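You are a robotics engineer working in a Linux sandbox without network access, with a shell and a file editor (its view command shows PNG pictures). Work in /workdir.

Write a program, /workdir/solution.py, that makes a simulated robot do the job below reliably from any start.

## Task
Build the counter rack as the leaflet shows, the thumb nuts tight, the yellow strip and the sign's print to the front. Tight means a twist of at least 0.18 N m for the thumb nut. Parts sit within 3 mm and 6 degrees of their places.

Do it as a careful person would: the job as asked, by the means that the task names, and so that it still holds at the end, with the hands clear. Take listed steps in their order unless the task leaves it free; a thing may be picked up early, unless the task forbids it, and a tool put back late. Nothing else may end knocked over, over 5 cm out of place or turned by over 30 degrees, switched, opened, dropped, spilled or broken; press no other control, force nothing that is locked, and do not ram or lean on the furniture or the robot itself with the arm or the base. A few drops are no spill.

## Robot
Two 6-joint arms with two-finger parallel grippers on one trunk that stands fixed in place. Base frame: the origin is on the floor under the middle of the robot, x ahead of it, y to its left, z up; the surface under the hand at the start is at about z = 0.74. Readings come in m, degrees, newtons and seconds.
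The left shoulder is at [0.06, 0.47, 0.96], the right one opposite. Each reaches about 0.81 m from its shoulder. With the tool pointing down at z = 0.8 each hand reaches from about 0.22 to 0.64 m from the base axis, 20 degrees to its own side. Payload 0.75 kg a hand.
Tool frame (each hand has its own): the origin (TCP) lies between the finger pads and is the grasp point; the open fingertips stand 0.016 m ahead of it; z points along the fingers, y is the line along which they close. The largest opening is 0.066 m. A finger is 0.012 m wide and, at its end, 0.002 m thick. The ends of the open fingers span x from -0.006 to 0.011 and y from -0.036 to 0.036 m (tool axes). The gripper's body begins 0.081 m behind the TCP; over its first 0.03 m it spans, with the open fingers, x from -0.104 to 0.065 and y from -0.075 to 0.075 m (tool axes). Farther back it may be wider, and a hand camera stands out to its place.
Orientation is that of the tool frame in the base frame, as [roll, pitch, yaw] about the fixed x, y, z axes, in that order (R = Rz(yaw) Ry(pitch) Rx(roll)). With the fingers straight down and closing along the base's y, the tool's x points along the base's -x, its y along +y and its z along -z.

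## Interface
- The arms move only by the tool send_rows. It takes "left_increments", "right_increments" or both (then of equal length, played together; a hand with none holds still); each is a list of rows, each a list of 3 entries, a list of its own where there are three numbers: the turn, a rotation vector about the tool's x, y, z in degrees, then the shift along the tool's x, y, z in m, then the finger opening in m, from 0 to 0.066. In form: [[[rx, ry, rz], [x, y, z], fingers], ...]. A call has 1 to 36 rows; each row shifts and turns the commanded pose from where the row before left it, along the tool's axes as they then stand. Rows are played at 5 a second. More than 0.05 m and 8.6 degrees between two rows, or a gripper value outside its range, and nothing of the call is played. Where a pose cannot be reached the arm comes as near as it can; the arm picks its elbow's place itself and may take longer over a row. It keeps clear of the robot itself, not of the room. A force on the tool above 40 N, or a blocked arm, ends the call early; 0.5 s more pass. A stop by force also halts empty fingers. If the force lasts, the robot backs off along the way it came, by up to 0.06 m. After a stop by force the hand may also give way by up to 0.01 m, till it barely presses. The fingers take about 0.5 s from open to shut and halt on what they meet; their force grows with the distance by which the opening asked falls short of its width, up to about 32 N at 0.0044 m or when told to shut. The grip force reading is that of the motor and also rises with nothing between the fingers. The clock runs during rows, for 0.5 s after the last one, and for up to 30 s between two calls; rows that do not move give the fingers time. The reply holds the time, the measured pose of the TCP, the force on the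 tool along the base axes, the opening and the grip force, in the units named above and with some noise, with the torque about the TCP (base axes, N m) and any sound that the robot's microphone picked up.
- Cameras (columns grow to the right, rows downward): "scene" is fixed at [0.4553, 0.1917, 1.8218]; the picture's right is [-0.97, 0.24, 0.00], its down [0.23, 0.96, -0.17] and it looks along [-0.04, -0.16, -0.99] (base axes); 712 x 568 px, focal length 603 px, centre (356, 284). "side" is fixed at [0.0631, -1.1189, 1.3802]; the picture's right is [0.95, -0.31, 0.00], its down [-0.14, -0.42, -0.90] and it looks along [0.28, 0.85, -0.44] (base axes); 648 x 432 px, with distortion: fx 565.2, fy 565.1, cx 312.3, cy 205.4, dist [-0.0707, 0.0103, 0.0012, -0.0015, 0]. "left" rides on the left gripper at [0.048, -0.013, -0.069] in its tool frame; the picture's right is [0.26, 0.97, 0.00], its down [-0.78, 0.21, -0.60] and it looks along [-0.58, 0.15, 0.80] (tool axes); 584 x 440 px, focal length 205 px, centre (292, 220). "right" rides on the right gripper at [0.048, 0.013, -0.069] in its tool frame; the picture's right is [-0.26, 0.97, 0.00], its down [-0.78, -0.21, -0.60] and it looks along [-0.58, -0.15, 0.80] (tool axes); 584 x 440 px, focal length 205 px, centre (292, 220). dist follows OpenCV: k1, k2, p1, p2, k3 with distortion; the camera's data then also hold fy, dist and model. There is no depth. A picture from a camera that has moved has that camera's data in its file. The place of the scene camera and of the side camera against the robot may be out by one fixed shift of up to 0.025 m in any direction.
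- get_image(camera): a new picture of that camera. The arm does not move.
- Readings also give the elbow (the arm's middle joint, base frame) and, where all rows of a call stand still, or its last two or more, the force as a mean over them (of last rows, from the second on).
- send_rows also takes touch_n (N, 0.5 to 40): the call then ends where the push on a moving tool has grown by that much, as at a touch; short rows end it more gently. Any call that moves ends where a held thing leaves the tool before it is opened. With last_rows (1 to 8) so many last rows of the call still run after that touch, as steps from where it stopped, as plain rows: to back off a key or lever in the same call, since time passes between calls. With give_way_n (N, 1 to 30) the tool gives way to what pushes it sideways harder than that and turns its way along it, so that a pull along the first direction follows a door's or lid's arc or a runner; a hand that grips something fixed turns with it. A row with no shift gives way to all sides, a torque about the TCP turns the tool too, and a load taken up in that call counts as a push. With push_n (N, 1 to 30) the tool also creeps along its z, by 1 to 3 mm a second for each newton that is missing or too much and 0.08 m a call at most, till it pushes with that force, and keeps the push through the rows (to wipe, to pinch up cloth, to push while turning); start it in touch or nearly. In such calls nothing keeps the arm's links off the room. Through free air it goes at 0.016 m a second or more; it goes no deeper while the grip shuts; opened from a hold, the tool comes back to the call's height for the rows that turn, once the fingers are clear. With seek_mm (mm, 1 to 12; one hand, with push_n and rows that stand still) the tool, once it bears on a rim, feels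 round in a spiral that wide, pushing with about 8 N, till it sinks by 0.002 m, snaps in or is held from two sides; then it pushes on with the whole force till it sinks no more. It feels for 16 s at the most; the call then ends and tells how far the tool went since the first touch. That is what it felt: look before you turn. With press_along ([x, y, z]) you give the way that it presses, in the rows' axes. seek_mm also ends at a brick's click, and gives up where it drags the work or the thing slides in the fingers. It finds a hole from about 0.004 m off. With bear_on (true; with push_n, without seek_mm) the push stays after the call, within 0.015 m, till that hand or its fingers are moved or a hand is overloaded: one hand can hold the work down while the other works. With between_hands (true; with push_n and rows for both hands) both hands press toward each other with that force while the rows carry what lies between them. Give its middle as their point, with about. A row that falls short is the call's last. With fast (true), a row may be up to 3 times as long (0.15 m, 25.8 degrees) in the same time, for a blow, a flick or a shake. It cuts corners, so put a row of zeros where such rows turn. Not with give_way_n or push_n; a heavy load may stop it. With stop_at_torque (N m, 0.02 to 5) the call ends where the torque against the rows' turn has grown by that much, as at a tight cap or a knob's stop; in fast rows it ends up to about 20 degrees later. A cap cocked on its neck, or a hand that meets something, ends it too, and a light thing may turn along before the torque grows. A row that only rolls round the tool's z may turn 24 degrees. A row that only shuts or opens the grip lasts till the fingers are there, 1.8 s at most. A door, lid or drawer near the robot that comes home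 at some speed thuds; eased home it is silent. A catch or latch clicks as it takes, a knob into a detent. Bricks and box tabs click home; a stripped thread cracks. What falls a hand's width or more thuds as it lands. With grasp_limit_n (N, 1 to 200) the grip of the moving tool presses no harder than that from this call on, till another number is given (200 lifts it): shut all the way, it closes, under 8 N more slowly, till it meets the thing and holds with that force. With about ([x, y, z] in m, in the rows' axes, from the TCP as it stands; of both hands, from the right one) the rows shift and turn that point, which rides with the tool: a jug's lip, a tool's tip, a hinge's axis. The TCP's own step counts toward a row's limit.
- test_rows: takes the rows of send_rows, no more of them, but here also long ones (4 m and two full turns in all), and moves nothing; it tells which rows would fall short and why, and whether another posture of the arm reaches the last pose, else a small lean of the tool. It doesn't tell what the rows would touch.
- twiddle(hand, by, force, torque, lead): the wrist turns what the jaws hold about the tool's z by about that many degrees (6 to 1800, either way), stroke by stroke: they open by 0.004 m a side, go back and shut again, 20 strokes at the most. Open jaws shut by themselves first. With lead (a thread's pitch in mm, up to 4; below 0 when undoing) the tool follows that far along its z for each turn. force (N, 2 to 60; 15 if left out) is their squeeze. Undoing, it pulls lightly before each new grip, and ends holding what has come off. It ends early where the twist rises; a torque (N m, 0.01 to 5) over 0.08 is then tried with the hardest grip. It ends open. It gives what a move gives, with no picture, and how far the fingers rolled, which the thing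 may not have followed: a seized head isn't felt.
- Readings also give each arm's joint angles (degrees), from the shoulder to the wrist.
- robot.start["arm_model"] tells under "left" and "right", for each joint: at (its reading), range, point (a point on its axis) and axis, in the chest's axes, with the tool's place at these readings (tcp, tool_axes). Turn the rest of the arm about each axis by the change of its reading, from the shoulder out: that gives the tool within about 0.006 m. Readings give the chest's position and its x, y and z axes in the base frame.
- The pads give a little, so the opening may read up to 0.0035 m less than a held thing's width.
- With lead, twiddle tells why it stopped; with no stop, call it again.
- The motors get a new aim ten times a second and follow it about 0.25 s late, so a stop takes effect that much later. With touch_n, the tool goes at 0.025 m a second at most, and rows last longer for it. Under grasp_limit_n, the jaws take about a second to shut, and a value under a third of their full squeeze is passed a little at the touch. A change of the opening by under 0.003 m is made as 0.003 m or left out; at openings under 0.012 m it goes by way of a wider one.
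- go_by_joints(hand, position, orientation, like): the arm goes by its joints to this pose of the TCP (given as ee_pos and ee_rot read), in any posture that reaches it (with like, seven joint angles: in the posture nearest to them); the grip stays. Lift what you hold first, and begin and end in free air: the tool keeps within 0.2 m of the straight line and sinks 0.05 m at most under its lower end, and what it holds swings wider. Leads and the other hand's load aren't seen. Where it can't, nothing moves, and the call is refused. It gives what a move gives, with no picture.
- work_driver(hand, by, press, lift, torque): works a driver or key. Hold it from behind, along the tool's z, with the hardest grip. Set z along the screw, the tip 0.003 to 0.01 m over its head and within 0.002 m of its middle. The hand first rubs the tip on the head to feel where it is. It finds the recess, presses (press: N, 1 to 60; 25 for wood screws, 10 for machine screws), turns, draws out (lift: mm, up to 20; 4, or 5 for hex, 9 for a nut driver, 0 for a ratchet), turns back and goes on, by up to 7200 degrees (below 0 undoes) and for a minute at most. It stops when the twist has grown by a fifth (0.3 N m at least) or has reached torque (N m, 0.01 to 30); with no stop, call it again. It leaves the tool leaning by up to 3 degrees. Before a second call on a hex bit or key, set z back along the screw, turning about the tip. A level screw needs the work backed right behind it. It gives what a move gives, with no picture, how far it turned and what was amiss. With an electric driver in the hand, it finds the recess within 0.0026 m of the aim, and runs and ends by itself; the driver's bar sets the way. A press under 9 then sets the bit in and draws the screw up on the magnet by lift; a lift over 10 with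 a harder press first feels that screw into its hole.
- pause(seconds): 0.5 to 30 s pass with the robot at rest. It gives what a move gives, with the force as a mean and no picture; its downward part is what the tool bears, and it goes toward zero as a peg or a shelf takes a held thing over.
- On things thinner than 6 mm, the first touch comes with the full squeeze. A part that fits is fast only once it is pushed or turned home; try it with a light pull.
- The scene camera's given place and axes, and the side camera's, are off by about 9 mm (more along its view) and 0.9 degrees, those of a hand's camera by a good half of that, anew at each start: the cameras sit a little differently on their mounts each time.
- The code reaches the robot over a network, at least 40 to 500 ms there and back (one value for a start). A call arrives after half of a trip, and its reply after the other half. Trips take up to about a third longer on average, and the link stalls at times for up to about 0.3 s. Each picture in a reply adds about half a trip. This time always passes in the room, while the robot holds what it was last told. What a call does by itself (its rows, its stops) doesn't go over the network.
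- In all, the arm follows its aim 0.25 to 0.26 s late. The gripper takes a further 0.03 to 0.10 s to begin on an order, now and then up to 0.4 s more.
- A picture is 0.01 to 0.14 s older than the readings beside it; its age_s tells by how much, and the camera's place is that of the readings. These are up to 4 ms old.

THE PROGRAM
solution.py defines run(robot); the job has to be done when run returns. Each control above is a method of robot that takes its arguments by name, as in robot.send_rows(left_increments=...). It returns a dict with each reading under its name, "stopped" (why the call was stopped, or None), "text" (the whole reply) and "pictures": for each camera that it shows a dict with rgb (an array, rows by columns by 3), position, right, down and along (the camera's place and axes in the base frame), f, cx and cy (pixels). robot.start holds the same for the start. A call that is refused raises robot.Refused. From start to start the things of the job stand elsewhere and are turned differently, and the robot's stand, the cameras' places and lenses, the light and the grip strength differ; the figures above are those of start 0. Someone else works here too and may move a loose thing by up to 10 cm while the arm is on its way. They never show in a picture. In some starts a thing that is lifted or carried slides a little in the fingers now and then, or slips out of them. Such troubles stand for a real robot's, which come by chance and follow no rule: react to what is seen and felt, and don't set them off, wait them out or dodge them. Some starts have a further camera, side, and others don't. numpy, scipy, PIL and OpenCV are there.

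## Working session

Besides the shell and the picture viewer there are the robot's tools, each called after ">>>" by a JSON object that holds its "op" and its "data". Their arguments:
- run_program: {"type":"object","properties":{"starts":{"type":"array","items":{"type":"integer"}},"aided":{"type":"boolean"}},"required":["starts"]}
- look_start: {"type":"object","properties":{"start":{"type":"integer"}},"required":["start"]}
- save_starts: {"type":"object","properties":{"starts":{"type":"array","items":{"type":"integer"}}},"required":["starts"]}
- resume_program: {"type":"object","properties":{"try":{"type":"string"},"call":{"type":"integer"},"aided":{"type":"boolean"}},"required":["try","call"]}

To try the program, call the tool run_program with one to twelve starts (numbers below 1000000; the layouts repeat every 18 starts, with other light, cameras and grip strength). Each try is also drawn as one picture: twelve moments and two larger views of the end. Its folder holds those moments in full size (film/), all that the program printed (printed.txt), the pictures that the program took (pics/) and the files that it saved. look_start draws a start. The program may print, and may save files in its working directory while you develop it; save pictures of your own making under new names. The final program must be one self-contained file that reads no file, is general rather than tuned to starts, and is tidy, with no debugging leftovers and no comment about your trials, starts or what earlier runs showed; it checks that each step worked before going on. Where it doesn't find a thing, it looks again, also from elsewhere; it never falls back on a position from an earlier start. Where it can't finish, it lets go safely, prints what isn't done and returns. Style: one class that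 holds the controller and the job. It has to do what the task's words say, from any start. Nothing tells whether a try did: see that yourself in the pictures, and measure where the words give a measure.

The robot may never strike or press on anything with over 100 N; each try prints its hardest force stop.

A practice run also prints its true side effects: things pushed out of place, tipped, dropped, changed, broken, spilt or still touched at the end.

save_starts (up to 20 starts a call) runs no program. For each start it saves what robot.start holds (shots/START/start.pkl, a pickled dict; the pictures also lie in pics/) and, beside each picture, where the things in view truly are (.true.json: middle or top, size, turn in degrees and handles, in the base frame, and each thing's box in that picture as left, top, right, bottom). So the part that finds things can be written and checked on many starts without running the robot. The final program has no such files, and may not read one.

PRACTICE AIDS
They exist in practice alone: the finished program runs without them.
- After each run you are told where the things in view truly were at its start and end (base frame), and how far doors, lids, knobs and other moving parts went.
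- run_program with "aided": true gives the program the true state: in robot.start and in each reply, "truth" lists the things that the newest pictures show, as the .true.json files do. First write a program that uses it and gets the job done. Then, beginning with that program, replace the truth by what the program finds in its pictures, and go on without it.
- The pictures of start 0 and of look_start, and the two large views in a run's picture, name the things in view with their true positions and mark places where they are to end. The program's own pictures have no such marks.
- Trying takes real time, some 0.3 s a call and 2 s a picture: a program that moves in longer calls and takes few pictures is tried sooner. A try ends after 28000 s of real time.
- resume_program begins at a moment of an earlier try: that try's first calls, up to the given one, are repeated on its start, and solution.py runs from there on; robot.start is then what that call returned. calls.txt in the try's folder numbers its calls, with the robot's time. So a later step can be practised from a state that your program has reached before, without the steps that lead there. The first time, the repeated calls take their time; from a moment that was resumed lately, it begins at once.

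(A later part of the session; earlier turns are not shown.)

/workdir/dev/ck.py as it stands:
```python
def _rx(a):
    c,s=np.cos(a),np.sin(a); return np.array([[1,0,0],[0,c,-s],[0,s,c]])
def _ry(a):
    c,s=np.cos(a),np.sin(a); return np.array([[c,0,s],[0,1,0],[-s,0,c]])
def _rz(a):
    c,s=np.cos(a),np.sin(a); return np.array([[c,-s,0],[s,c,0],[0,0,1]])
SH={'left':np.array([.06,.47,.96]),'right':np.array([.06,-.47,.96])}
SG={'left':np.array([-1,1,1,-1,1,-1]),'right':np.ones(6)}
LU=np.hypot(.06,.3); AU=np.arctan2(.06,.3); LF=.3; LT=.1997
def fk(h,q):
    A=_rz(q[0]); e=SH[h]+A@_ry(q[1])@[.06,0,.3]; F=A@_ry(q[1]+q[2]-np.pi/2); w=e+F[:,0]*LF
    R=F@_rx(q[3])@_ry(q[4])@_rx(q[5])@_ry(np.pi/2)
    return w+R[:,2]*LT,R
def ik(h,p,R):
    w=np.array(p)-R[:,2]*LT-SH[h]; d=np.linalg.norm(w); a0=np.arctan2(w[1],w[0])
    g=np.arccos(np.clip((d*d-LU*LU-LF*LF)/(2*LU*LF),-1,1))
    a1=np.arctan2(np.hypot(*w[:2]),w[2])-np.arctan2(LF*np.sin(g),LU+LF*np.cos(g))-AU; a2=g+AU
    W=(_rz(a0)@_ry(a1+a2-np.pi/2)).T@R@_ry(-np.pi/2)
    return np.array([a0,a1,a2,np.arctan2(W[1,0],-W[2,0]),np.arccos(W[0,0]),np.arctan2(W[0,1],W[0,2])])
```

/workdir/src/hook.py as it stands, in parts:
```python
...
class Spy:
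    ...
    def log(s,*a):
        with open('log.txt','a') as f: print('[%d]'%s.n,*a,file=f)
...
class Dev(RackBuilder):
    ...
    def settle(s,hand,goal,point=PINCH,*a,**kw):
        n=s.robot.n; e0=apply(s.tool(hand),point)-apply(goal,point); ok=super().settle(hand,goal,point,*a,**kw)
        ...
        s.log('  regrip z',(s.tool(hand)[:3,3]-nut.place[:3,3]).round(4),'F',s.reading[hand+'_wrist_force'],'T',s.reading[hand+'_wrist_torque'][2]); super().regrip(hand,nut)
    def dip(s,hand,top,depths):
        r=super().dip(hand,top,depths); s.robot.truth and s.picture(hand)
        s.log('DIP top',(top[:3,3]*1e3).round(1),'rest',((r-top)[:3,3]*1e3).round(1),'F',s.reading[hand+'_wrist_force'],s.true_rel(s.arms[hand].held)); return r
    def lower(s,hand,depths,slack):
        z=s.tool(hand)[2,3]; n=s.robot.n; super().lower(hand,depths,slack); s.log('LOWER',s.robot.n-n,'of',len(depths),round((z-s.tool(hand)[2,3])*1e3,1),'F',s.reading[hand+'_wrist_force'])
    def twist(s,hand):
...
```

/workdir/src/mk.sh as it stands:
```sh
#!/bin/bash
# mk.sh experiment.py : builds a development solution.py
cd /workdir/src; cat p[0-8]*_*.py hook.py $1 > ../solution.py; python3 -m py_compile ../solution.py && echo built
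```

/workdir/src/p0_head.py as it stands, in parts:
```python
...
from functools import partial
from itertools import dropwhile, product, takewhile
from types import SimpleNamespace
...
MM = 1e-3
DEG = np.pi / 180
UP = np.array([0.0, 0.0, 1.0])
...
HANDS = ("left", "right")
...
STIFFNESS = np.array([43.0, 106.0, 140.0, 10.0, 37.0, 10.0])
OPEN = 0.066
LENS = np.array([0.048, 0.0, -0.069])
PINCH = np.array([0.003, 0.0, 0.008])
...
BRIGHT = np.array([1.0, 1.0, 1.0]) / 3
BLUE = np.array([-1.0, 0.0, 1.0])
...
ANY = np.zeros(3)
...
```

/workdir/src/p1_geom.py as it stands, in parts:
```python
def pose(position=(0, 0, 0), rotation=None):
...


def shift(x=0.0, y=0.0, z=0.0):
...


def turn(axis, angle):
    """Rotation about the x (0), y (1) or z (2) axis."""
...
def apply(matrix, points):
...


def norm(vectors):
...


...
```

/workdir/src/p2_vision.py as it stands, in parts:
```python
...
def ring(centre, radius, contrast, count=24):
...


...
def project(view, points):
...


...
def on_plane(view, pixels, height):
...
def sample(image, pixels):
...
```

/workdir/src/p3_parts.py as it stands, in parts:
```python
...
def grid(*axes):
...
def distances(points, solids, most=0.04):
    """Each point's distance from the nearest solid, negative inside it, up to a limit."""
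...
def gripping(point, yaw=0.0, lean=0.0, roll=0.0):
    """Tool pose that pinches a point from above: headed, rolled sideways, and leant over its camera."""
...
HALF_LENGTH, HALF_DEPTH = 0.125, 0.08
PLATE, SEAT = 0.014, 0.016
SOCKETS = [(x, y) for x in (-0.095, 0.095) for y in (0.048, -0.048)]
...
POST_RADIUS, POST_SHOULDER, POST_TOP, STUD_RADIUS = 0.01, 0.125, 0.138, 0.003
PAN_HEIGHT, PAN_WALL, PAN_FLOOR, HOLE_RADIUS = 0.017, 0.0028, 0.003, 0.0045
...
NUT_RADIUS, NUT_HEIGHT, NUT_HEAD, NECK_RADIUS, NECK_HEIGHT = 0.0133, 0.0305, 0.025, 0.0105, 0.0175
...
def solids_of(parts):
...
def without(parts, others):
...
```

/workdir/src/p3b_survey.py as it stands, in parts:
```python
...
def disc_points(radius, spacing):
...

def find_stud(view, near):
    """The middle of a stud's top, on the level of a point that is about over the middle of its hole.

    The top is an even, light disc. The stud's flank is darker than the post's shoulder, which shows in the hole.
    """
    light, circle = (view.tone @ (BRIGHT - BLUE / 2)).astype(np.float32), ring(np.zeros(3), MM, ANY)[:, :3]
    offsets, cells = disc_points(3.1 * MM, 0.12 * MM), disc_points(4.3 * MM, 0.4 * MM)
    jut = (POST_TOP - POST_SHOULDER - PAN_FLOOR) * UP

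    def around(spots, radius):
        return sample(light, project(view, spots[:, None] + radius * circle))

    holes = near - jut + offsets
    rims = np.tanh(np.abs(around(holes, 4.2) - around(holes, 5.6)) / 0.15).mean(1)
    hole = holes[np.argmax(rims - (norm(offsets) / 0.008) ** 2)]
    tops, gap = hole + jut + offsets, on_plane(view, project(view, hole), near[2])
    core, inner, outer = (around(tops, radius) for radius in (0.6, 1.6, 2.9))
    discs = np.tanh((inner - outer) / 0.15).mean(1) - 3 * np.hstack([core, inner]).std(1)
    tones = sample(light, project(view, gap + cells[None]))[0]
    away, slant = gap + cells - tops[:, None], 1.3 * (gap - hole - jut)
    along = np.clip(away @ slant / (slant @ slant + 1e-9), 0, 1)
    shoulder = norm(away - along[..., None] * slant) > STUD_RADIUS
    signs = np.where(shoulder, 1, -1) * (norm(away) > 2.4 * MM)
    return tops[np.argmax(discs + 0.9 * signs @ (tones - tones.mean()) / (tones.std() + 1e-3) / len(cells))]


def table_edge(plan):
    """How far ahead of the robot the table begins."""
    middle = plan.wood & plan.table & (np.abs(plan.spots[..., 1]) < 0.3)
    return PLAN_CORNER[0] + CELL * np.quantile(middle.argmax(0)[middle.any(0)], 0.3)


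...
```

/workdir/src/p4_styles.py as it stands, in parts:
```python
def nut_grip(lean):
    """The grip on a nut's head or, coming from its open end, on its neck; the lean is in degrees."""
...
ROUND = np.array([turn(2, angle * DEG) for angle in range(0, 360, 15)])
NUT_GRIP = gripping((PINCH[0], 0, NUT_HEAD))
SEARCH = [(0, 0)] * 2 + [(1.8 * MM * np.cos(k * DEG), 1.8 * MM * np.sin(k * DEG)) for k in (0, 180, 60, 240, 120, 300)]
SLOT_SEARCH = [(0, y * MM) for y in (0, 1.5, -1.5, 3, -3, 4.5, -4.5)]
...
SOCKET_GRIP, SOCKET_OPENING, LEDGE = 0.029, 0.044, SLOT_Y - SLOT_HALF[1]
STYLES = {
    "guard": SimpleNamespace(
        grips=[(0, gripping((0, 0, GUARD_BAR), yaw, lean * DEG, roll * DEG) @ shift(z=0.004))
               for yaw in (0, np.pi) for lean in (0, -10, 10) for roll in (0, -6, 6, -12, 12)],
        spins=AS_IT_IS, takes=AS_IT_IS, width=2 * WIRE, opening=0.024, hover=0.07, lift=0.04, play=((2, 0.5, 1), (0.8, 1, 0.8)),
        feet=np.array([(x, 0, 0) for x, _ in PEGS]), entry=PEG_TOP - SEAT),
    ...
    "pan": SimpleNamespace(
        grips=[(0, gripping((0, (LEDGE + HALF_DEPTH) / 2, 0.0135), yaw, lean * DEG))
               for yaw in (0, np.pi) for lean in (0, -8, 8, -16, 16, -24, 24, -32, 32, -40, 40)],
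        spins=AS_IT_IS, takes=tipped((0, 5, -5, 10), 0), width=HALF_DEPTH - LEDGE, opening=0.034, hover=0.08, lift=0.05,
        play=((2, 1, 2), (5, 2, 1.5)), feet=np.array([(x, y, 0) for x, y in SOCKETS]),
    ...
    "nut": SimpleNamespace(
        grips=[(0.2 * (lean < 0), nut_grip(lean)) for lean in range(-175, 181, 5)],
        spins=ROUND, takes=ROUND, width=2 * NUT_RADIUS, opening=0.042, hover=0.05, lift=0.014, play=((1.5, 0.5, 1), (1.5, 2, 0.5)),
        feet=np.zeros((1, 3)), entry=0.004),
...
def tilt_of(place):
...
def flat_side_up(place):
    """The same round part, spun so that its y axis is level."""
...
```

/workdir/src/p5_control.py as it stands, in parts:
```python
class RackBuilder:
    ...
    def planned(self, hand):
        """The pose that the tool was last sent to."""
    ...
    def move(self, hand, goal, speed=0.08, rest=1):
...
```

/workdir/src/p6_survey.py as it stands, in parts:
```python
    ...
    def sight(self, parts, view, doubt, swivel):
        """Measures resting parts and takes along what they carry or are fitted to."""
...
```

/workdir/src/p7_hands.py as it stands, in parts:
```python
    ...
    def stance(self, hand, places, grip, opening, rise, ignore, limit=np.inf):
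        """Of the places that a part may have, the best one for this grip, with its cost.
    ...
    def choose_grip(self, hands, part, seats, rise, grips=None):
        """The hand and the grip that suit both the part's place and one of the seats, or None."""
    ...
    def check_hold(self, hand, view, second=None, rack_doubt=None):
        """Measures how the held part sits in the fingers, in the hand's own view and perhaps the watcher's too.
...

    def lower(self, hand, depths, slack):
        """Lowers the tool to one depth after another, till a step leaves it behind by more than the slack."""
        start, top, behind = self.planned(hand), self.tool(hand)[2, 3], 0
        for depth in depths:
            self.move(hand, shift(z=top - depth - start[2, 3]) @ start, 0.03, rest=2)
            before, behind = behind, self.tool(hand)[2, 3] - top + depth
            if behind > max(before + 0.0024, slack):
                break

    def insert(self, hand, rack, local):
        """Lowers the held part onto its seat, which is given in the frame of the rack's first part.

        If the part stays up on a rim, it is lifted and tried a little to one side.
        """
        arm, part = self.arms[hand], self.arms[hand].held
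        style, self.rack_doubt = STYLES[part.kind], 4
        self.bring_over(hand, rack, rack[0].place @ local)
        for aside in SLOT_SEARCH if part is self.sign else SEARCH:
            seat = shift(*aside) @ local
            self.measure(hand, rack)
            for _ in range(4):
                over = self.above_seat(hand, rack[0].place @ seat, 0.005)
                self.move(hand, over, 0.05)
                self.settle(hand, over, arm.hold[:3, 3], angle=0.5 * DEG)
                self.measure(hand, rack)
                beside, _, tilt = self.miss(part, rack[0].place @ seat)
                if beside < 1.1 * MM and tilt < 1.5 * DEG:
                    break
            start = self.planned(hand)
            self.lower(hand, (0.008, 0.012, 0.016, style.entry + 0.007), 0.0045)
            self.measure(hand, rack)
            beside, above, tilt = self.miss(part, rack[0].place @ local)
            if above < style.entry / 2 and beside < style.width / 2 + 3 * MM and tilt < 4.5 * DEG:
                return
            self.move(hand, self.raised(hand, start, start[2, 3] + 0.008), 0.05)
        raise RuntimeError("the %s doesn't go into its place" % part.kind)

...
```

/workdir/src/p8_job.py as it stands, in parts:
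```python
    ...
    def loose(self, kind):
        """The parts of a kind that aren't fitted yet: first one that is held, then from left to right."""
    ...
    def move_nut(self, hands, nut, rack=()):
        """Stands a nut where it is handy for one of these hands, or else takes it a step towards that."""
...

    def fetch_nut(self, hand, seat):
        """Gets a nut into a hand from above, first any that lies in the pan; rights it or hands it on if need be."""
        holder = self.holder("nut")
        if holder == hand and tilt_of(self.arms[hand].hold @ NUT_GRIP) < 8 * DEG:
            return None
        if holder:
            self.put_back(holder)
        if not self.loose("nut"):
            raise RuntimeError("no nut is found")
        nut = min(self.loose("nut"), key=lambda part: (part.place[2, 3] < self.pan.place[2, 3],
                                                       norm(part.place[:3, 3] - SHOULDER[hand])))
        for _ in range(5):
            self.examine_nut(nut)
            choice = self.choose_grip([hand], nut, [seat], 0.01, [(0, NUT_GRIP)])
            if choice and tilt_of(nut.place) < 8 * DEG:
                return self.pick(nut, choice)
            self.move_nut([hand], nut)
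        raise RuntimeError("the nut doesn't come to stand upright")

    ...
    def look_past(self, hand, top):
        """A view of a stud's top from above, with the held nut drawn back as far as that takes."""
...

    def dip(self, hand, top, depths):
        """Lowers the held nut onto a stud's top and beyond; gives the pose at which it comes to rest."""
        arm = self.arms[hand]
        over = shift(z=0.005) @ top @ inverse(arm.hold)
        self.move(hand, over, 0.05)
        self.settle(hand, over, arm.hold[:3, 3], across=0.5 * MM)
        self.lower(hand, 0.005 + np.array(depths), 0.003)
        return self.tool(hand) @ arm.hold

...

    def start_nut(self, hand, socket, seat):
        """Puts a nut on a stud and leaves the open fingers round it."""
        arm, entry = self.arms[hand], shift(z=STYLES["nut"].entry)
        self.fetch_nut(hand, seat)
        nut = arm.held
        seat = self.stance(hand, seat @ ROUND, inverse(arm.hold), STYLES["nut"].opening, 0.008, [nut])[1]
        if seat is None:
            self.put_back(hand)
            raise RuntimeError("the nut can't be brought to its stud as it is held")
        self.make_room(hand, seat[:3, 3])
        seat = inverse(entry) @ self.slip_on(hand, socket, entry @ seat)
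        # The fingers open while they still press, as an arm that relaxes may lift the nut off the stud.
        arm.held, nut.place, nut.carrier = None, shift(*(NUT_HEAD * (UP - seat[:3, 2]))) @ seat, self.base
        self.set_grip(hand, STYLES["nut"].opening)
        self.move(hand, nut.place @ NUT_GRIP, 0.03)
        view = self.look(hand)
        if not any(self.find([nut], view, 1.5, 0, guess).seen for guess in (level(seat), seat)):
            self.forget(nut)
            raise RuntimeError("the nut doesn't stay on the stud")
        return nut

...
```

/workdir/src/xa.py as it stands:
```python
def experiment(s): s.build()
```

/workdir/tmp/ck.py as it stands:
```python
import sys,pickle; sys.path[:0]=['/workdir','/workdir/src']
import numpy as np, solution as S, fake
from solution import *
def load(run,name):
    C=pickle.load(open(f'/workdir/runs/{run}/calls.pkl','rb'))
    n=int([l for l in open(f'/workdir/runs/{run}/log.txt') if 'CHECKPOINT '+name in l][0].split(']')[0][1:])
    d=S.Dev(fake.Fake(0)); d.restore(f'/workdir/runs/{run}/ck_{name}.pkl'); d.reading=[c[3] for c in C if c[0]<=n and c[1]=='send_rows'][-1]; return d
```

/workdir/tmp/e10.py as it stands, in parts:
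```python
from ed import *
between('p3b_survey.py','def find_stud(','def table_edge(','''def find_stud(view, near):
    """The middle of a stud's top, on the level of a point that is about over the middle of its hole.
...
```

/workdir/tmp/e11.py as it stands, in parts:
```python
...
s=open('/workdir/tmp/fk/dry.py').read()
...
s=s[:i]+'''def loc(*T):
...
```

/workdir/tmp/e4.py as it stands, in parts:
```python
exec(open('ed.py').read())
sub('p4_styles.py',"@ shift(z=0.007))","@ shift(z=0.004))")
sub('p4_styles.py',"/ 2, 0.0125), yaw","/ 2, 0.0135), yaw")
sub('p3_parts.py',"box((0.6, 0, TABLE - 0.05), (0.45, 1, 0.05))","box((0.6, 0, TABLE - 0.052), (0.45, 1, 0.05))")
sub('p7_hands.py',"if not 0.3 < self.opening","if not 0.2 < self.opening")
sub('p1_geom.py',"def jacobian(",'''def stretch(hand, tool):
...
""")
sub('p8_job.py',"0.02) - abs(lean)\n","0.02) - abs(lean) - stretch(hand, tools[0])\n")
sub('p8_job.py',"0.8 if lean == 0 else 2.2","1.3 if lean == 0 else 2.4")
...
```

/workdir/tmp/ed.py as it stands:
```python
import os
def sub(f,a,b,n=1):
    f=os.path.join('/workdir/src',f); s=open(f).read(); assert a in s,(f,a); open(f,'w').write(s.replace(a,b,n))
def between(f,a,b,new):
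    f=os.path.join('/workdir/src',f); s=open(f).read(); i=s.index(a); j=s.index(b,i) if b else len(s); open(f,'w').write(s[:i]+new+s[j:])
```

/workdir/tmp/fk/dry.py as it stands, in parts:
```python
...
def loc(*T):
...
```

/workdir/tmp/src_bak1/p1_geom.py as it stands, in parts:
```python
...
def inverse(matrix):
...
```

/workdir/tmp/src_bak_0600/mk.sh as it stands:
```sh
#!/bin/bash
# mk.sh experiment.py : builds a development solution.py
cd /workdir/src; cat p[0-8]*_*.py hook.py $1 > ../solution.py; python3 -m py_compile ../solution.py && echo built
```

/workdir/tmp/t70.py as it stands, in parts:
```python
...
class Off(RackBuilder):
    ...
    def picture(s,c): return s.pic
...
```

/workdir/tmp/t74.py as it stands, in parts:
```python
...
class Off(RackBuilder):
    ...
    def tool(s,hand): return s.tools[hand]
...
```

View /workdir/tmp/a.png

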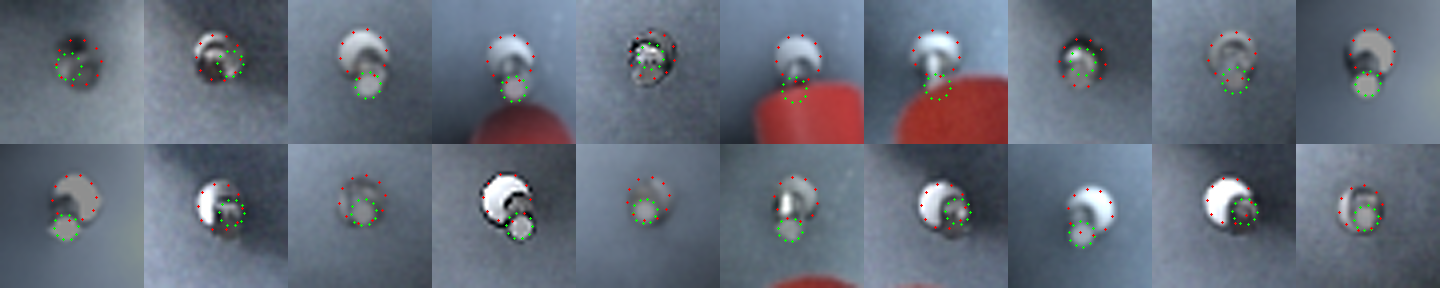

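```bash
cd /workdir/tmp; python3 - <<'E'
exec(open('ed.py').read())
between('p3b_survey.py','def find_stud','def table_edge','''def find_stud(view, near):
    """The middle of a stud's top, on the level of a point that is about over the middle of its hole.

    The top is an even, light disc. The stud's flank is darker than the post's shoulder, which shows in the
    hole, and all three are less blue than the pan.
    """
    light, grey = ((view.tone @ contrast).astype(np.float32) for contrast in (BRIGHT - BLUE / 2, -BLUE))
    offsets, cells = disc_points(3.1 * MM, 0.12 * MM), disc_points(4.3 * MM, 0.4 * MM)
    jut, strain = (POST_TOP - POST_SHOULDER - PAN_FLOOR) * UP, (norm(offsets) / 0.008) ** 2

    def around(image, spots, radius):
        return sample(image, project(view, spots[:, None] + ring(np.zeros(3), radius * MM, ANY)[:, :3]))

    holes = near - jut + offsets
    rims = (np.tanh(np.abs(around(light, holes, 4.2) - around(light, holes, 5.6)) / 0.15)
            + np.tanh((around(grey, holes, 3.6) - around(grey, holes, 6)) / 0.1))
    hole = holes[np.argmax(rims.mean(1) - strain)]
    tops, gap = hole + jut + offsets, on_plane(view, project(view, hole), near[2])
    core, inner, outer = (around(light, tops, radius) for radius in (0.6, 1.6, 2.9))
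    metal = np.tanh((around(grey, tops, 1.6) - np.median(around(grey, hole[None], 8))) / 0.06)
    discs = (np.tanh((inner - outer) / 0.15) + metal / 2).mean(1) - 3 * np.hstack([core, inner]).std(1) - strain
    tones = sample(light, project(view, gap + cells[None]))[0]
    away, slant = gap + cells - tops[:, None], 1.3 * (gap - hole - jut)
    along = np.clip(away @ slant / (slant @ slant + 1e-9), 0, 1)
    shoulder = norm(away - along[..., None] * slant) > STUD_RADIUS
    signs = np.where(shoulder, 1, -1) * (norm(away) > 2.4 * MM)
    return tops[np.argmax(discs + 0.9 * signs @ (tones - tones.mean()) / (tones.std() + 1e-3) / len(cells))]


''')
between('p8_job.py','    def dip(','    def start_nut','''    def dip(self, hand, top):
        """Lowers the held nut over a stud's top until it bears on something; gives the pose at which it rests."""
        arm = self.arms[hand]
        over = shift(z=0.005) @ top @ inverse(arm.hold)
        self.move(hand, over, 0.05)
        self.settle(hand, over, arm.hold[:3, 3], across=0.5 * MM)
        start = shift(z=(self.tool(hand) - self.planned(hand))[2, 3]) @ self.planned(hand)
        for depth in np.arange(0.011, 0.027, 0.003):
            self.move(hand, shift(z=-depth) @ start, 0.03, rest=2)
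            rest = self.tool(hand) @ arm.hold
            if self.reading[hand + "_wrist_force"][2] > BEARING or rest[2, 3] < top[2, 3] - 0.007:
                break
        return rest

    def sight_stud(self, view, socket, height=None):
        """Where the top of the stud in a hole of the pan is; its height may be known from touching it."""
        if self.sight([self.pan], view, 3, 1).gone:
            raise RuntimeError("the top pan isn't where it was")
        x, y, z = apply(self.pan.place, (*socket, POST_TOP - POST_SHOULDER))
        return find_stud(view, np.array([x, y, height or z]))

    def slip_on(self, hand, socket, top):
        """Slips the held nut over a stud; gives where the stud's top is.

        A touch with the nut's rim tells the level at which the nut would only lie on the stud. That is
        felt anew whenever the nut has slid in the fingers.
        """
        arm, depth, height, asides = self.arms[hand], np.inf, None, cycle(0.65 * np.array(SEARCH))
        for _ in range(11):
            view = self.look_past(hand, top)
            self.check_hold(hand, view)
            if not self.holds_upright(hand):
                raise RuntimeError("the nut has tipped in the fingers")
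            if abs(arm.hold[2, 3] - depth) > 1.5 * MM:
                top[:3, 3], rim = self.sight_stud(view, socket), 0.006 * arm.hold[1, :3]
                height = apply(self.dip(hand, top @ pose(rim)), -rim)[2]
                depth = arm.hold[2, 3] if abs(height - top[2, 3] + MM) < 4.5 * MM else np.inf
            else:
                arm.hold[2, 3], top[:3, 3] = depth, self.sight_stud(view, socket, height)
                if 2.2 * MM < height - self.dip(hand, shift(*next(asides)) @ top)[2, 3] < 6 * MM:
                    return top
            self.move(hand, shift(z=max(0.008, top[2, 3] + 0.004 - (self.tool(hand) @ arm.hold)[2, 3]))
                      @ self.tool(hand), 0.05)
        raise RuntimeError("the nut doesn't slip onto the stud")

''')
sub('p8_job.py','''        if holder == hand and tilt_of(self.arms[hand].hold @ NUT_GRIP) < 8 * DEG:
''','''        if holder == hand and self.holds_upright(hand):
''')
sub('p8_job.py','''    def fetch_nut(''','''    def holds_upright(self, hand):
        return tilt_of(self.arms[hand].hold @ NUT_GRIP) < 8 * DEG

    def fetch_nut(''')
sub('p0_head.py','from itertools import dropwhile','from itertools import cycle, dropwhile')
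sub('p0_head.py','''OPEN = 0.066
''','''# The upward force, in newtons, that is more than the joints' friction shows as a tool sinks through the air.
BEARING = 8.0
OPEN = 0.066
''')
between('p7_hands.py','    def lower(','    def insert(','''    def lower(self, hand, depths):
        """Lowers the tool to one depth after another, till a step leaves it well behind."""
        start, top, behind = self.planned(hand), self.tool(hand)[2, 3], 0
        for depth in depths:
            self.move(hand, shift(z=top - depth - start[2, 3]) @ start, 0.03, rest=2)
            before, behind = behind, self.tool(hand)[2, 3] - top + depth
            if behind > max(before + 0.0024, 0.0045):
                break

''')
sub('p7_hands.py','style.entry + 0.007), 0.0045)','style.entry + 0.007))')
sub('hook.py','''    def dip(s,hand,top,depths):
        r=super().dip(hand,top,depths); s.robot.truth and s.picture(hand)
        s.log('DIP top',''','''    def dip(s,hand,top):
        n=s.robot.n; r=super().dip(hand,top); n=s.robot.n-n; s.robot.truth and s.picture(hand)
        s.log('DIP calls',n,'depth',round(s.arms[hand].hold[2,3]*1e3,1),'top',''')
sub('hook.py','''    def lower(s,hand,depths,slack):
        z=s.tool(hand)[2,3]; n=s.robot.n; super().lower(hand,depths,slack);''','''    def lower(s,hand,depths):
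        z=s.tool(hand)[2,3]; n=s.robot.n; super().lower(hand,depths);''')
E
cat fk/dry.py; cat fk/all.sh; cat ../src/fake.py
```

```text
# logic-only dry run: perfect motion and an oracle for vision
import sys,time,os,glob,json; sys.path[:0]=['/workdir','/workdir/src']
import numpy as np, solution as S, fake, lib
from types import SimpleNamespace as NS
S.lag=lambda q,w:np.zeros(6); S.Dev.draw=lambda *a:None; S.Dev.dump=lambda s:None; S.Dev.checkpoint=lambda s,n:None
def loc(*T):
    v,o,p=T[0].view,T[0].outline,T[0].place
    flip=o.__name__[:3] in('bas','pan','sig') and getattr(loc,'last',None) is not None and loc.v is v and loc.o==o.__name__ and (loc.last[:3,0]@p[:3,0])<0
    loc.last,loc.v,loc.o=p,v,o.__name__
    return NS(place=p,share=1,count=100,merit=100-flip,strain=0,doubt=S.spread(p,p,.2,.1),information=np.eye(6),state=np.zeros(T[0].basis.shape[1]))
S.locate=loc; S.find_stud=lambda v,n:n
class D(S.Dev):
    def get_bearings(s):
        for h in S.HANDS: s.park(h)
        P,s.table_edge=lib.layout(s.n0); s.scene_fix=np.eye(4); s.table_spots=S.table_spots(S.make_plan(s.overhead(),.74))
        for k in('base','pan','post board','sign board','leaflet'):
            p=s.of_kind(k)[0]; s.shift_parts(s.with_load(p),[q for q in P if q.kind==k][0].place@S.inverse(p.place))
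        T={tuple(t['centre']):t for f in glob.glob(f'/workdir/shots/{s.n0}/pics/*.true.json') for t in json.load(open(f))['things'] if t['name']=='thumb nut'}
        for t in T.values(): s.parts.append(S.make_part('nut',S.pose(t['centre'])@S.turn(2,(90 if t['tilt']==106 else 0)*S.DEG)@S.turn(1,t['tilt']*S.DEG)@S.shift(z=-.01525)))
    def examine_nut(s,nut):
        if not nut.examined: s.close_look(nut,.15,8); s.close_look(nut,.15,40,50); nut.examined=True
    def opening(s,h): return s.arms[h].grip or .02
    def check_grip(s,h,p): pass
    def twist(s,h): return .39
    def survey(s): pass
    def dip(s,h,top,d): S.RackBuilder.dip(s,h,top,[0.002]); return S.shift(z=-.0035*(len(d)==1))@top
    max_faults=0
class F(fake.Fake):
    k=0
    def send_rows(s,**kw):
        r=super().send_rows(**kw)
        if 'stop_at_torque' in kw:
            s.k+=1
            if s.k%8==0: r['stopped']='torque'
        s.t=getattr(s,'t',0)+.9+.2*len(kw.get('left_increments') or kw['right_increments']); r['t']=round(s.t); return r
for n in map(int,sys.argv[1:]):
    os.makedirs(str(n),exist_ok=True); os.chdir(str(n)); open('log.txt','w').close()
    d=D(F(n)); d.n0=n; t=time.process_time(); print('== layout',n)
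    try: d.build()
    except KeyboardInterrupt: pass
    print('calls',d.robot.n,'t',d.robot.t,'cpu',round(time.process_time()-t)); os.chdir('..')
cd /workdir/tmp/fk; (python3 dry.py 0 1 2 3 4 5 6 7 8 > a.txt 2>&1 & python3 dry.py 9 10 11 12 13 14 15 16 17 > b.txt 2>&1; wait); cat a.txt b.txt | grep -v tightened | paste -s | sed 's/==/\n/g' | cut -c1-200; grep -H -E "FAULT" */log.txt | cut -c1-220
# crude offline stand-in for the robot: perfect motion, canned pictures (syntax checks only)
import numpy as np,pickle,json
from scipy.spatial.transform import Rotation as R
class Fake:
    Refused=ValueError
    def __init__(s,n=16):
        s.start=pickle.load(open(f'/workdir/shots/{n}/start.pkl','rb')); s.start['truth']=json.load(open(f'/workdir/shots/{n}/pics/000_scene.true.json'))['things']
        s.r={k:v for k,v in s.start.items() if k not in('pictures','arm_model')}; s.r['stopped']=None
    def send_rows(s,**kw):
        for h in('left','right'):
            p=np.array(s.r[h+'_ee_pos']); Q=R.from_euler('xyz',s.r[h+'_ee_rot'],degrees=True)
            for a,b,g in kw.get(h+'_increments',[]):
                assert (np.linalg.norm(a)<8.6 or (a[:2]==[0,0] and b==[0,0,0] and abs(a[2])<=24)) and np.linalg.norm(b)<.05
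                p=p+Q.apply(b); Q=Q*R.from_rotvec(a,degrees=True); s.r[h+'_opening']=g
            s.r[h+'_ee_pos']=list(p); s.r[h+'_ee_rot']=list(Q.as_euler('xyz',degrees=True))
        return dict(s.r)
    def go_by_joints(s,hand,position,orientation): s.r[hand+'_ee_pos']=position; s.r[hand+'_ee_rot']=orientation; return dict(s.r)
    def get_image(s,camera):
        p=dict(s.start['pictures'][camera]); home=getattr(s,'home',s.start)
        if camera in('left','right'):
            f=lambda r:(np.array(r[camera+'_ee_pos']),R.from_euler('xyz',r[camera+'_ee_rot'],degrees=True))
            (a,A),(b,B)=f(home),f(s.r); D=B*A.inv()
            p['position']=b+D.apply(np.array(p['position'])-a)
            for k in('right','down','along'): p[k]=D.apply(np.array(p[k]))
        return dict(pictures={camera:p},truth=s.start['truth'])
    def pause(s,seconds): return dict(s.r)
    def twiddle(s,**kw): return dict(s.r,text='')
    def resume(s,run):
        C=pickle.load(open(f'/workdir/runs/{run}/calls.pkl','rb')); r=[c[3] for c in C if c[1]=='send_rows'][-1]
        s.r.update({k:v for k,v in r.items() if k.startswith(('left_','right_'))}); s.home=dict(s.start); s.start=dict(s.start,**s.r)
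```

```bash
cd /workdir/tmp; sed -i 's/def dip(s,h,top,d):.*/def dip(s,h,top):\n        s.dips=getattr(s,"dips",0)+1; b,S.BEARING=S.BEARING,-99; S.RackBuilder.dip(s,h,top); S.BEARING=b; s.move(h,top@S.inverse(s.arms[h].hold)); return S.shift(z=-.0035*(s.dips%2==0))@top/' fk/dry.py; ../src/mk.sh xa.py; cat > t82.py <<'E'
from ck import *
import time,copy
S.Dev.draw=lambda *a:None
def end_grip(up): return gripping((0,0,NUT_HEIGHT/2),0,0,np.pi/2)@shift(z=-up*MM)
sets={'now':[g for c,g in STYLES['nut'].grips],
      'shallow':[nut_grip(l)@shift(z=-4*MM) for l in range(45,140,15)]+[nut_grip(-l)@shift(z=-4*MM) for l in range(45,140,15)],
      'end':[gripping((0,0,NUT_HEIGHT/2),0,0,r*np.pi/2) for r in(1,-1)],
      'endsh':[gripping((0,0,NUT_HEIGHT/2),0,0,r*np.pi/2)@shift(z=-6*MM) for r in(1,-1)]}
def feasible(d,nut,grips,opening,margin=None):
    takes=flat_side_up(nut.place)@ROUND
    for g in grips:
        for h in HANDS:
            if d.stance(h,takes,g,opening,.014,[nut],2.4)[1] is not None: return 1
    return 0
rng=np.random.default_rng(int(sys.argv[2]))
d=load(sys.argv[1],'nut2'); nut=d.loose('nut')[0]; R=[]
while len(R)<40:
    k=rng.integers(2,4); c=np.r_[SOCKETS[k]+rng.normal(0,.022,2),PAN_FLOOR+.012]
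    P=d.pan.place@pose(c)@turn(2,rng.uniform(0,6.28))@turn(1,81*DEG)@shift(z=-NUT_HEIGHT/2); nut.place=P
    pts=apply(P,nut.points); loc=apply(inverse(d.pan.place),pts)
    if (abs(loc[:,:2])>[.122,.077]).any() or distances(pts[loc[:,2]>.006],solids_of(without(d.parts,[nut]))).min()<0: continue
    R.append([feasible(d,nut,g,o) for o in(.042,.036) for g in sets.values()])
R=np.array(R); print(R.mean(0),'now|end',R[:,[0,2]].max(1).mean(),'all42',R[:,:4].max(1).mean(),'now|endsh',R[:,[0,3]].max(1).mean(),'all',R.max(1).mean())
E
time (python3 t82.py 036_start50 0 & python3 t82.py 036_start55 1; wait)
```

```text
built
[0.7   0.85  0.    0.55  0.75  0.875 0.    0.6  ] now|end 0.7 all42 0.925 now|endsh 0.825 all 0.95
[0.625 0.85  0.    0.65  0.65  0.85  0.    0.725] now|end 0.625 all42 0.9 now|endsh 0.775 all 0.95
real	0m17.296s
user	0m29.461s
sys	0m0.165s
```

```bash
cd /workdir/runs; for r in 009_start4 024_start2 029_start21 033_start29 033_start35 033_start36 033_start46 034_start41 036_start55 036_start66; do echo "$r: $(grep -E "PICK|STOP.*left the tool" $r/log.txt | grep -B1 STOP | cut -c1-60 | tr '\n' ' ')"; done; grep -h "heard" 03[3-6]*/log.txt | sed 's/.*heard//' | sort | uniq -c | sort -rn | head; grep -l "thud" 03[3-6]*/log.txt; for r in 033_start29 033_start35 033_start36 033_start46; do echo $r; grep FAULT $r/log.txt | cut -c1-110 | head -4; done
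```

```text
009_start4: [47] STOP send_rows stopped in row 4 (left hand): the held t [75] STOP send_rows stopped in row 4 (right hand): the held  [137] STOP send_rows stopped in row 5 (right hand): the held 
024_start2: [41] PICK nut right cost 1.5 lean 15 15 [  37.   42.   83.   [105] STOP send_rows stopped in row 9 (right hand): the held 
029_start21: [90] PICK guard left cost 0.1 lean 0 0 [-13.  46.  67.  -0.  [96] STOP send_rows stopped in row 5 (left hand): the held t 
033_start29: [287] PICK pan left cost 0.5 lean 0 0 [-17.  19. 133.  -0.   [361] STOP send_rows stopped in row 7 (left hand): the held  
033_start35: [241] PICK pan left cost 0.4 lean 0 0 [-25.  21. 130.  -0.   [280] STOP send_rows stopped in row 6 (left hand): the held  
033_start36: [154] PICK guard left cost 0.1 lean 0 0 [-20.  33.  90.   0. [161] STOP send_rows stopped in row 7 (left hand): the held  -- [323] PICK pan left cost 0.6 lean 0 0 [ -19.   29.  114.     [358] STOP send_rows stopped in row 7 (left hand): the held  
033_start46: [433] PICK pan left cost 0.5 lean 1 0 [ -9.  21. 129.   2.   [448] STOP send_rows stopped in row 5 (left hand): the held  
034_start41: [246] PICK pan left cost 1.8 lean 17 16 [ -9.  35. 103. -25. [252] STOP send_rows stopped in row 6 (left hand): the held  [264] PICK pan left cost 2.3 lean 25 24 [ -6.  35. 105. -38. [270] STOP send_rows stopped in row 8 (left hand): the held  
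036_start55: [435] PICK nut left cost 0.2 lean 0 0 [-57.  42.  54.  -0.   [510] STOP send_rows stopped in row 3 (left hand): the held  
036_start66: [266] PICK pan left cost 2.4 lean 24 24 [  1.  37.  99. -33. [279] STOP send_rows stopped in row 4 (left hand): the held  
      1 ': 'thud'}
033_start36/log.txt
033_start29
[276] FAULT there is no grip for the pan ['fit_pan', 'mount']
[359] FAULT the rack isn't where it was ['fit_pan', 'mount', 'insert', 'measure', 'watch']
033_start35
[280] FAULT stopped in row 6 (left hand): the held thing left the tool; the commanded pose is now the measured
033_start36
[78] FAULT a nut isn't where it was ['sort_nuts', 'examine_nut', 'call', 'examine_nut']
[161] FAULT stopped in row 7 (left hand): the held thing left the tool; the commanded pose is now the measured
[350] FAULT the rack isn't where it was ['fit_pan', 'mount', 'insert', 'measure', 'watch']
[369] FAULT the pan isn't where it was ['fit_pan', 'mount', 'examine']
033_start46
[128] FAULT the rack isn't where it was ['fit_guard', 'mount', 'post_watcher', 'post_watcher']
[446] FAULT the rack isn't where it was ['fit_pan', 'mount', 'insert', 'measure', 'watch']
```

```bash
cd /workdir/tmp; python3 - <<'E'
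exec(open('ed.py').read())
sub('p4_styles.py','''        grips=[(0, gripping((0, (LEDGE + HALF_DEPTH) / 2, 0.0135), yaw, lean * DEG))
               for yaw in (0, np.pi) for lean in (0, -8, 8, -16, 16, -24, 24, -32, 32, -40, 40)],
''','''        grips=[(60 * abs(x) + 300 * z, gripping((x, (LEDGE + HALF_DEPTH) / 2, 0.0135 + z), yaw, lean * DEG))
               for x, z, yaw in product((0, -0.025, 0.025), (0, 0.003, 0.006), (0, np.pi))
               for lean in (0, -8, 8, -16, 16, -24, 24, -32, 32, -40, 40)],
''')
sub('p4_styles.py','''        grips=[(0.2 * (lean < 0), nut_grip(lean)) for lean in range(-175, 181, 5)],
''','''        grips=[(0.2 * (lean < 0), nut_grip(lean)) for lean in range(-175, 181, 5)] + CRAMPED_NUT_GRIPS,
''')
sub('p4_styles.py','''SEARCH = [(0, 0)]''','''CRAMPED_NUT_GRIPS = ([(1.5, nut_grip(side * lean) @ shift(z=-0.004)) for side, lean in grid((1, -1), range(45, 140, 15))]
                     + [(2, gripping((0, 0, NUT_HEIGHT / 2), roll=side * np.pi / 2) @ shift(z=-0.006)) for side in (1, -1)])
SEARCH = [(0, 0)]''')
E
../src/mk.sh xa.py; cat > t83.py <<'E'
from ck import *
import time,copy
S.Dev.draw=lambda *a:None
def show(d,part,c,t):
    if c is None: print('  none',round(time.time()-t,1)); return
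    g=c.grip@pose(PINCH); print('  ',c.hand,round(c.cost,1),(g[:3,3]*1e3).round(1),'lean',round(180-tilt_of(part.place@c.take@c.grip)/DEG),round(180-tilt_of(c.seat@c.grip)/DEG),'to',c.seat[:3,3],round(tilt_of(c.seat)/DEG),'%.1fs'%(time.time()-t))
for run in('036_start66','034_start36','034_start41'):
    d=load(run,'thetoppan'); print(run,d.pan.place[:3,3],d.pan.fitted); t=time.time()
    if not d.pan.fitted: show(d,d.pan,d.choose_grip(HANDS,d.pan,[d.base.place@shift(z=SEAT+POST_SHOULDER)],.025),t)
for run in('036_start50','035_start71'):
    d=load(run,'nut3')
    for nut in d.loose('nut'):
        if nut.place[2,3]>.85:
            print(run,nut.place[:3,3],tilt_of(nut.place)/DEG,nut.examined); t=time.time()
            d.pick=lambda p,c:show(d,p,c,t); d.set_down=lambda *a:None
            try: d.move_nut(['right'],nut)
            except RuntimeError as e: print(e,time.time()-t)
E
python3 t83.py; grep -A12 "the nut doesn't stay" ../runs/036_start55/log.txt | cut -c1-200 | grep -v SURVEY;  grep -B6 "STOP" ../runs/036_start55/log.txt | cut -c1-200
```

```text
built
036_start66 [0.4452 0.393  0.7448] False
   left 3.5 [-25.   72.9  13.5] lean 18 16 to [0.3947 0.0112 0.881 ] 0 0.8s
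034_start36 [0.342  0.3332 0.7386] False
   left 2.6 [ 0.  72.9 13.5] lean 24 24 to [0.402  0.0191 0.881 ] 0 0.3s
034_start41 [0.3998 0.02   0.881 ] True
036_start50 [0.3928 0.0058 0.8945] 81.14668481015285 True
   left 3.9 [-4.  0. 24.] lean 17 0 to [0.4916 0.4652 0.7533] 90 9.5s
035_start71 [ 0.4416 -0.0491  0.884 ] 0.00011459665254114654 False
   right 0.9 [ 0.  0. 24.] lean 10 10 to [ 0.628 -0.316  0.74 ] 0 2.0s
035_start71 [ 0.4731 -0.0802  0.8982] 90.99490106379177 True
there is no grip for a nut 18.35381269454956
[624] FAULT the nut doesn't stay on the stud ['fit_nut', 'start_nut']
[634] nut examined True [-2, -3, 0] tilt 94 [([0.459, -0.071, 0.898], 157.0, 93, [0.878, 0.919])]
[634] FAULT there is no grip for a nut ['fit_nut', 'start_nut', 'fetch_nut', 'move_nut']
[641]   fit ['right'] nut 12 0.32 strain 1.9 [-5.7 -2.9  0.4 -0.  -0.   0. ] sd [0.7 0.5 1.4]
[641] FAULT the nut isn't where it was ['fit_nut', 'reach_for', 'pinpoint']
[650] nut examined True [-2, -3, 0] tilt 95 [([0.459, -0.071, 0.898], 157.0, 93, [0.878, 0.919])]
[650] PICK nut right cost 3.3 lean 25 30 [ 41.  28.  83.  15.  46. -34.] [ 53.  25.  91.   6.  35. -11.] to [ 0.3777 -0.0265  0.8973]
[652]   fit ['right'] nut 33 0.8 strain 0.3 [ 0.1 -0.2 -0.9 -0.2 -0.   0. ] sd [1.1 0.3 1.1]
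[653] settle right True 0 [-0.6  0.8 -0.3] -> [-0.6  0.8 -0.3] [-0.1 -0.   0.3]
[657]   fit ['right'] nut 11 0.58 strain 0.9 [ 0.4 -0.1 -0.1  0.3  1.2  0.3] sd [0.7 0.4 0.9]
[389]   regrip z [-0.0005  0.0005  0.0347] F [1.4, -1.4, 13.2] T 0.04
[392] settle left True 2 [-1.5  0.7  2.8] -> [-0.5  0.6  0.7] [-0.1 -0.  -0. ]
[394]   regrip z [-0.0007  0.0013  0.0319] F [-5.8, 5.2, 10.3] T 0.04
[395] settle left True 0 [-0.6  1.4  1.5] -> [-0.6  1.4  1.5] [ 0.5  0.3 -0.5]
[397]   regrip z [-0.0009  0.0015  0.0336] F [5.6, -4.8, 17.0] T 0.08
[400] settle left True 2 [-2.9  3.2  3.2] -> [ 0.1  0.1 -0.4] [ 0.1  0.2 -0. ]
[402] STOP send_rows stopped in row 8 (left hand): the torque grew by the amount asked; the commanded pose is now the measured one
--
[479]   regrip z [-0.0002  0.0021  0.0323] F [1.9, -1.8, 14.8] T 0.08
[481] settle left True 1 [-0.5  2.2 -0.3] -> [0.  0.6 0.8] [-0.1 -0.   0.2]
[483]   regrip z [-0.0009  0.0023  0.0324] F [1.7, -1.4, 14.8] T 0.1
[485] settle left True 1 [-1.3  2.4 -0.1] -> [0.1 0.5 0.7] [-0.1  0.1  0. ]
[487]   regrip z [0.0002 0.0025 0.0317] F [0.7, 0.1, 13.1] T 0.09
[489] settle left True 1 [-0.7  2.5 -1.1] -> [-0.2  0.5  0.3] [-0.1 -0.   0.3]
[491] STOP send_rows stopped in row 9 (left hand): the torque grew by the amount asked; the commanded pose is now the measured one
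--
[504]   twist 0.23 -90.7
[505]   twist 0.19 -82.7
[506]   twist 0.26 -75.1
[507]   twist 0.35 -67.5
[508]   twist 0.35 -62.5
[509]   twist 0.34 -57.2
[510] STOP send_rows stopped in row 3 (left hand): the held thing left the tool; the commanded pose is now the measured one
[510] FAULT stopped in row 3 (left hand): the held thing left the tool; the commanded pose is now the measured one ['fit_nut', 'tighten', 'draw_tight', 'send']
[519] SURVEY edge 0.28 leaflet [0.696 0.036] [('base', [-1, -3, 0, -1]), ('pan', [2, -3, 0, 0]), ('post board', [-4, -4, 0, 0]), ('sign board', [0.582, 0.309, 0.757]), ('nut', [-5, -3, 0]), ('nut', [-
[521]   fit ['left'] nut 27 0.96 strain 0.9 [ 0.4  3.1 -0.  -0.  -0.   0. ] sd [0.6 0.3 1.4]
[522] settle left True 0 [-0.5  0.1 -1.2] -> [-0.5  0.1 -1.2] [ 0.1 -0.2 -0.4]
[523]   regrip z [-0.0008  0.0003  0.032 ] F [3.5, -2.7, 5.3] T -0.02
[524] settle left True 0 [-0.8  0.8 -1.8] -> [-0.8  0.8 -1.8] [ 0.3 -0.2 -0.2]
[526] STOP send_rows stopped in row 2 (left hand): the torque grew by the amount asked; the commanded pose is now the measured one
--
[731]   regrip z [-0.0003 -0.0017  0.032 ] F [3.5, 4.2, 13.9] T 0.08
[732] settle right True 0 [-0.3 -1.1 -0.7] -> [-0.3 -1.1 -0.7] [-0.   0.4 -0.4]
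[734]   regrip z [-0.0009 -0.0028  0.0308] F [-6.5, -6.2, 9.6] T 0.04
[737] settle right True 2 [-2.4 -4.6 -1.6] -> [-0.2 -0.8 -0.3] [ 0.2  0.3 -0. ]
[739]   regrip z [-0.0003 -0.0024  0.0315] F [-10.4, -10.6, 6.1] T 0.04
[742] settle right True 2 [ 0.5 -2.9  0.4] -> [-0.7 -1.1 -0.2] [0.  0.2 0. ]
[744] STOP send_rows stopped in row 26 (right hand): the torque grew by the amount asked; the commanded pose is now the measured one
--
[804]   regrip z [-0.0014 -0.0021  0.033 ] F [-1.7, -2.2, 9.1] T -0.01
[806] settle right True 1 [-1.  -4.6 -0. ] -> [-0.1 -1.7  1.1] [-0.5 -0.6  0.7]
[808]   regrip z [-0.0008 -0.0017  0.0332] F [4.4, 6.8, 16.6] T 0.03
[810] settle right True 1 [ 0.  -3.4  0.6] -> [ 0.  -1.2  0.4] [-0.6 -0.5  0.7]
[812]   regrip z [-0.0008 -0.002   0.0323] F [0.7, 0.7, 10.1] T 0.09
[814] settle right True 1 [-1.1 -3.6 -0.8] -> [-0.  -1.9  1.1] [-0.2 -0.8  0.7]
[816] STOP send_rows stopped in row 6 (right hand): the torque grew by the amount asked; the commanded pose is now the measured one
```

```bash
cd /workdir/tmp; cat > t84.py <<'E'
import glob,pickle,re,numpy as np
for r in sorted(glob.glob('/workdir/runs/03[56]_start*')):
    L=open(r+'/log.txt').read().split('\n'); C={c[0]:c for c in pickle.load(open(r+'/calls.pkl','rb'))}; S=[]; last=-9; free=[]
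    for l in L:
        m=re.match(r'\[(\d+)\]\s+twist (\S+)',l)
        if m:
            n=int(m.group(1))
            if n>last+1: S.append([n]); 
            S[-1].append(float(m.group(2))); last=n
    if S:
        h=lambda n:'left' if 'left_increments' in C[n][2] else 'right'
        print(r[-11:],' | '.join('%s %.0fN %.1f n%d %s'%(h(s[0])[0],C[s[0]][3][h(s[0])+'_gripper_force'],C[s[0]][3][h(s[0])+'_opening']*1e3,len(s)-1,' '.join('%d'%(x*100) for x in s[1:][-3:])) for s in S))
E
python3 t84.py; grep twist ../runs/036_start55/log.txt | head -40 | awk '{printf "%s%s ", $1,$3}'
```

```text
035_start20 l 29N 26.2 n4 30 39 44 | l 29N 26.2 n6 33 39 54 | r 29N 26.2 n4 23 32 42 | r 29N 26.2 n3 25 28 52
035_start36 l 31N 26.2 n3 26 36 49 | l 31N 26.4 n4 32 39 46 | r 30N 26.2 n5 26 35 41 | r 32N 26.4 n4 28 37 52
035_start46 l 27N 25.2 n3 21 38 40 | l 27N 25.2 n7 32 34 47 | r 27N 26.5 n5 30 36 38 | r 27N 26.2 n7 28 40 44
035_start57 l 33N 26.1 n3 28 38 46 | l 33N 26.1 n3 33 36 48 | r 33N 26.1 n5 31 39 47 | r 33N 26.1 n5 32 34 47
035_start59 l 20N 26.2 n4 31 37 39 | l 21N 26.1 n4 36 36 40 | r 20N 26.6 n5 38 32 42 | r 21N 26.4 n5 34 39 49
035_start62 l 33N 26.2 n4 28 38 48 | l 32N 26.0 n9 31 42 44 | r 34N 26.2 n7 23 40 46 | r 32N 26.2 n3 22 32 42
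035_start63 l 32N 26.2 n3 28 33 43 | l 32N 26.2 n5 22 33 42 | r 32N 25.4 n7 27 39 39 | r 31N 26.2 n4 28 40 41
035_start67 l 33N 26.2 n3 19 37 42 | l 33N 26.2 n4 30 35 41 | r 33N 26.2 n10 22 33 41 | r 34N 26.2 n7 28 38 39
035_start69 l 31N 26.1 n3 21 38 44 | l 31N 26.1 n5 28 42 50 | r 31N 26.1 n8 33 36 43 | r 31N 26.1 n6 23 33 44
035_start71 l 33N 26.2 n3 21 31 44 | l 33N 26.2 n6 36 36 44
036_start29 l 33N 26.4 n3 22 36 47 | l 33N 26.4 n4 28 40 44 | r 33N 26.4 n5 23 33 46 | r 33N 26.4 n4 26 30 44
036_start44 l 33N 26.1 n4 27 35 45 | l 34N 26.1 n4 25 35 50 | r 33N 26.1 n6 30 35 48 | r 33N 26.1 n8 36 37 45
036_start47 l 24N 26.4 n5 33 38 37 | l 24N 26.4 n5 28 38 39 | r 24N 26.4 n10 35 37 33 | r 24N 26.4 n6 26 38 37
036_start50 l 33N 26.3 n4 33 35 41 | l 33N 26.3 n2 40 43
036_start55 l 27N 26.5 n4 20 38 45 | l 27N 26.3 n14 35 35 34 | l 26N 26.4 n2 46 34 | r 27N 26.3 n13 32 28 35 | r 27N 26.3 n9 35 37 46
036_start56 l 33N 26.2 n4 28 41 45 | l 33N 26.2 n5 30 39 42 | r 34N 26.2 n7 32 37 44 | r 33N 26.2 n5 24 34 41
036_start58 l 30N 26.2 n3 30 34 41 | l 31N 26.2 n6 32 34 47 | r 32N 26.2 n6 27 44 50 | r 31N 26.1 n5 32 36 49
036_start60 l 33N 26.1 n4 28 36 44 | l 33N 26.1 n3 24 37 48 | r 33N 26.1 n4 22 36 44 | r 33N 26.1 n7 26 35 48
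036_start61 l 32N 26.3 n4 30 39 48 | l 32N 26.3 n7 33 37 39 | r 32N 26.3 n14 31 35 47 | r 32N 26.3 n4 27 44 49
036_start71 l 33N 26.2 n4 28 44 40 | l 33N 26.2 n3 23 34 41 | r 33N 26.2 n4 35 36 40 | r 33N 26.2 n10 32 38 40
[407]0.18 [408]0.20 [409]0.38 [410]0.45 [496]0.23 [497]0.26 [498]0.30 [499]0.33 [500]0.36 [501]0.28 [502]0.29 [503]0.23 [504]0.23 [505]0.19 [506]0.26 [507]0.35 [508]0.35 [509]0.34 [531]0.46 [532]0.34 [747]0.15 [748]0.12 [749]0.13 [750]0.18 [751]0.13 [752]0.22 [753]0.23 [754]0.28 [755]0.27 [756]0.26 [757]0.32 [758]0.29 [759]0.35 [821]0.13 [822]0.14 [823]0.15 [824]0.27 [825]0.30 [826]0.34 [827]0.35 
```

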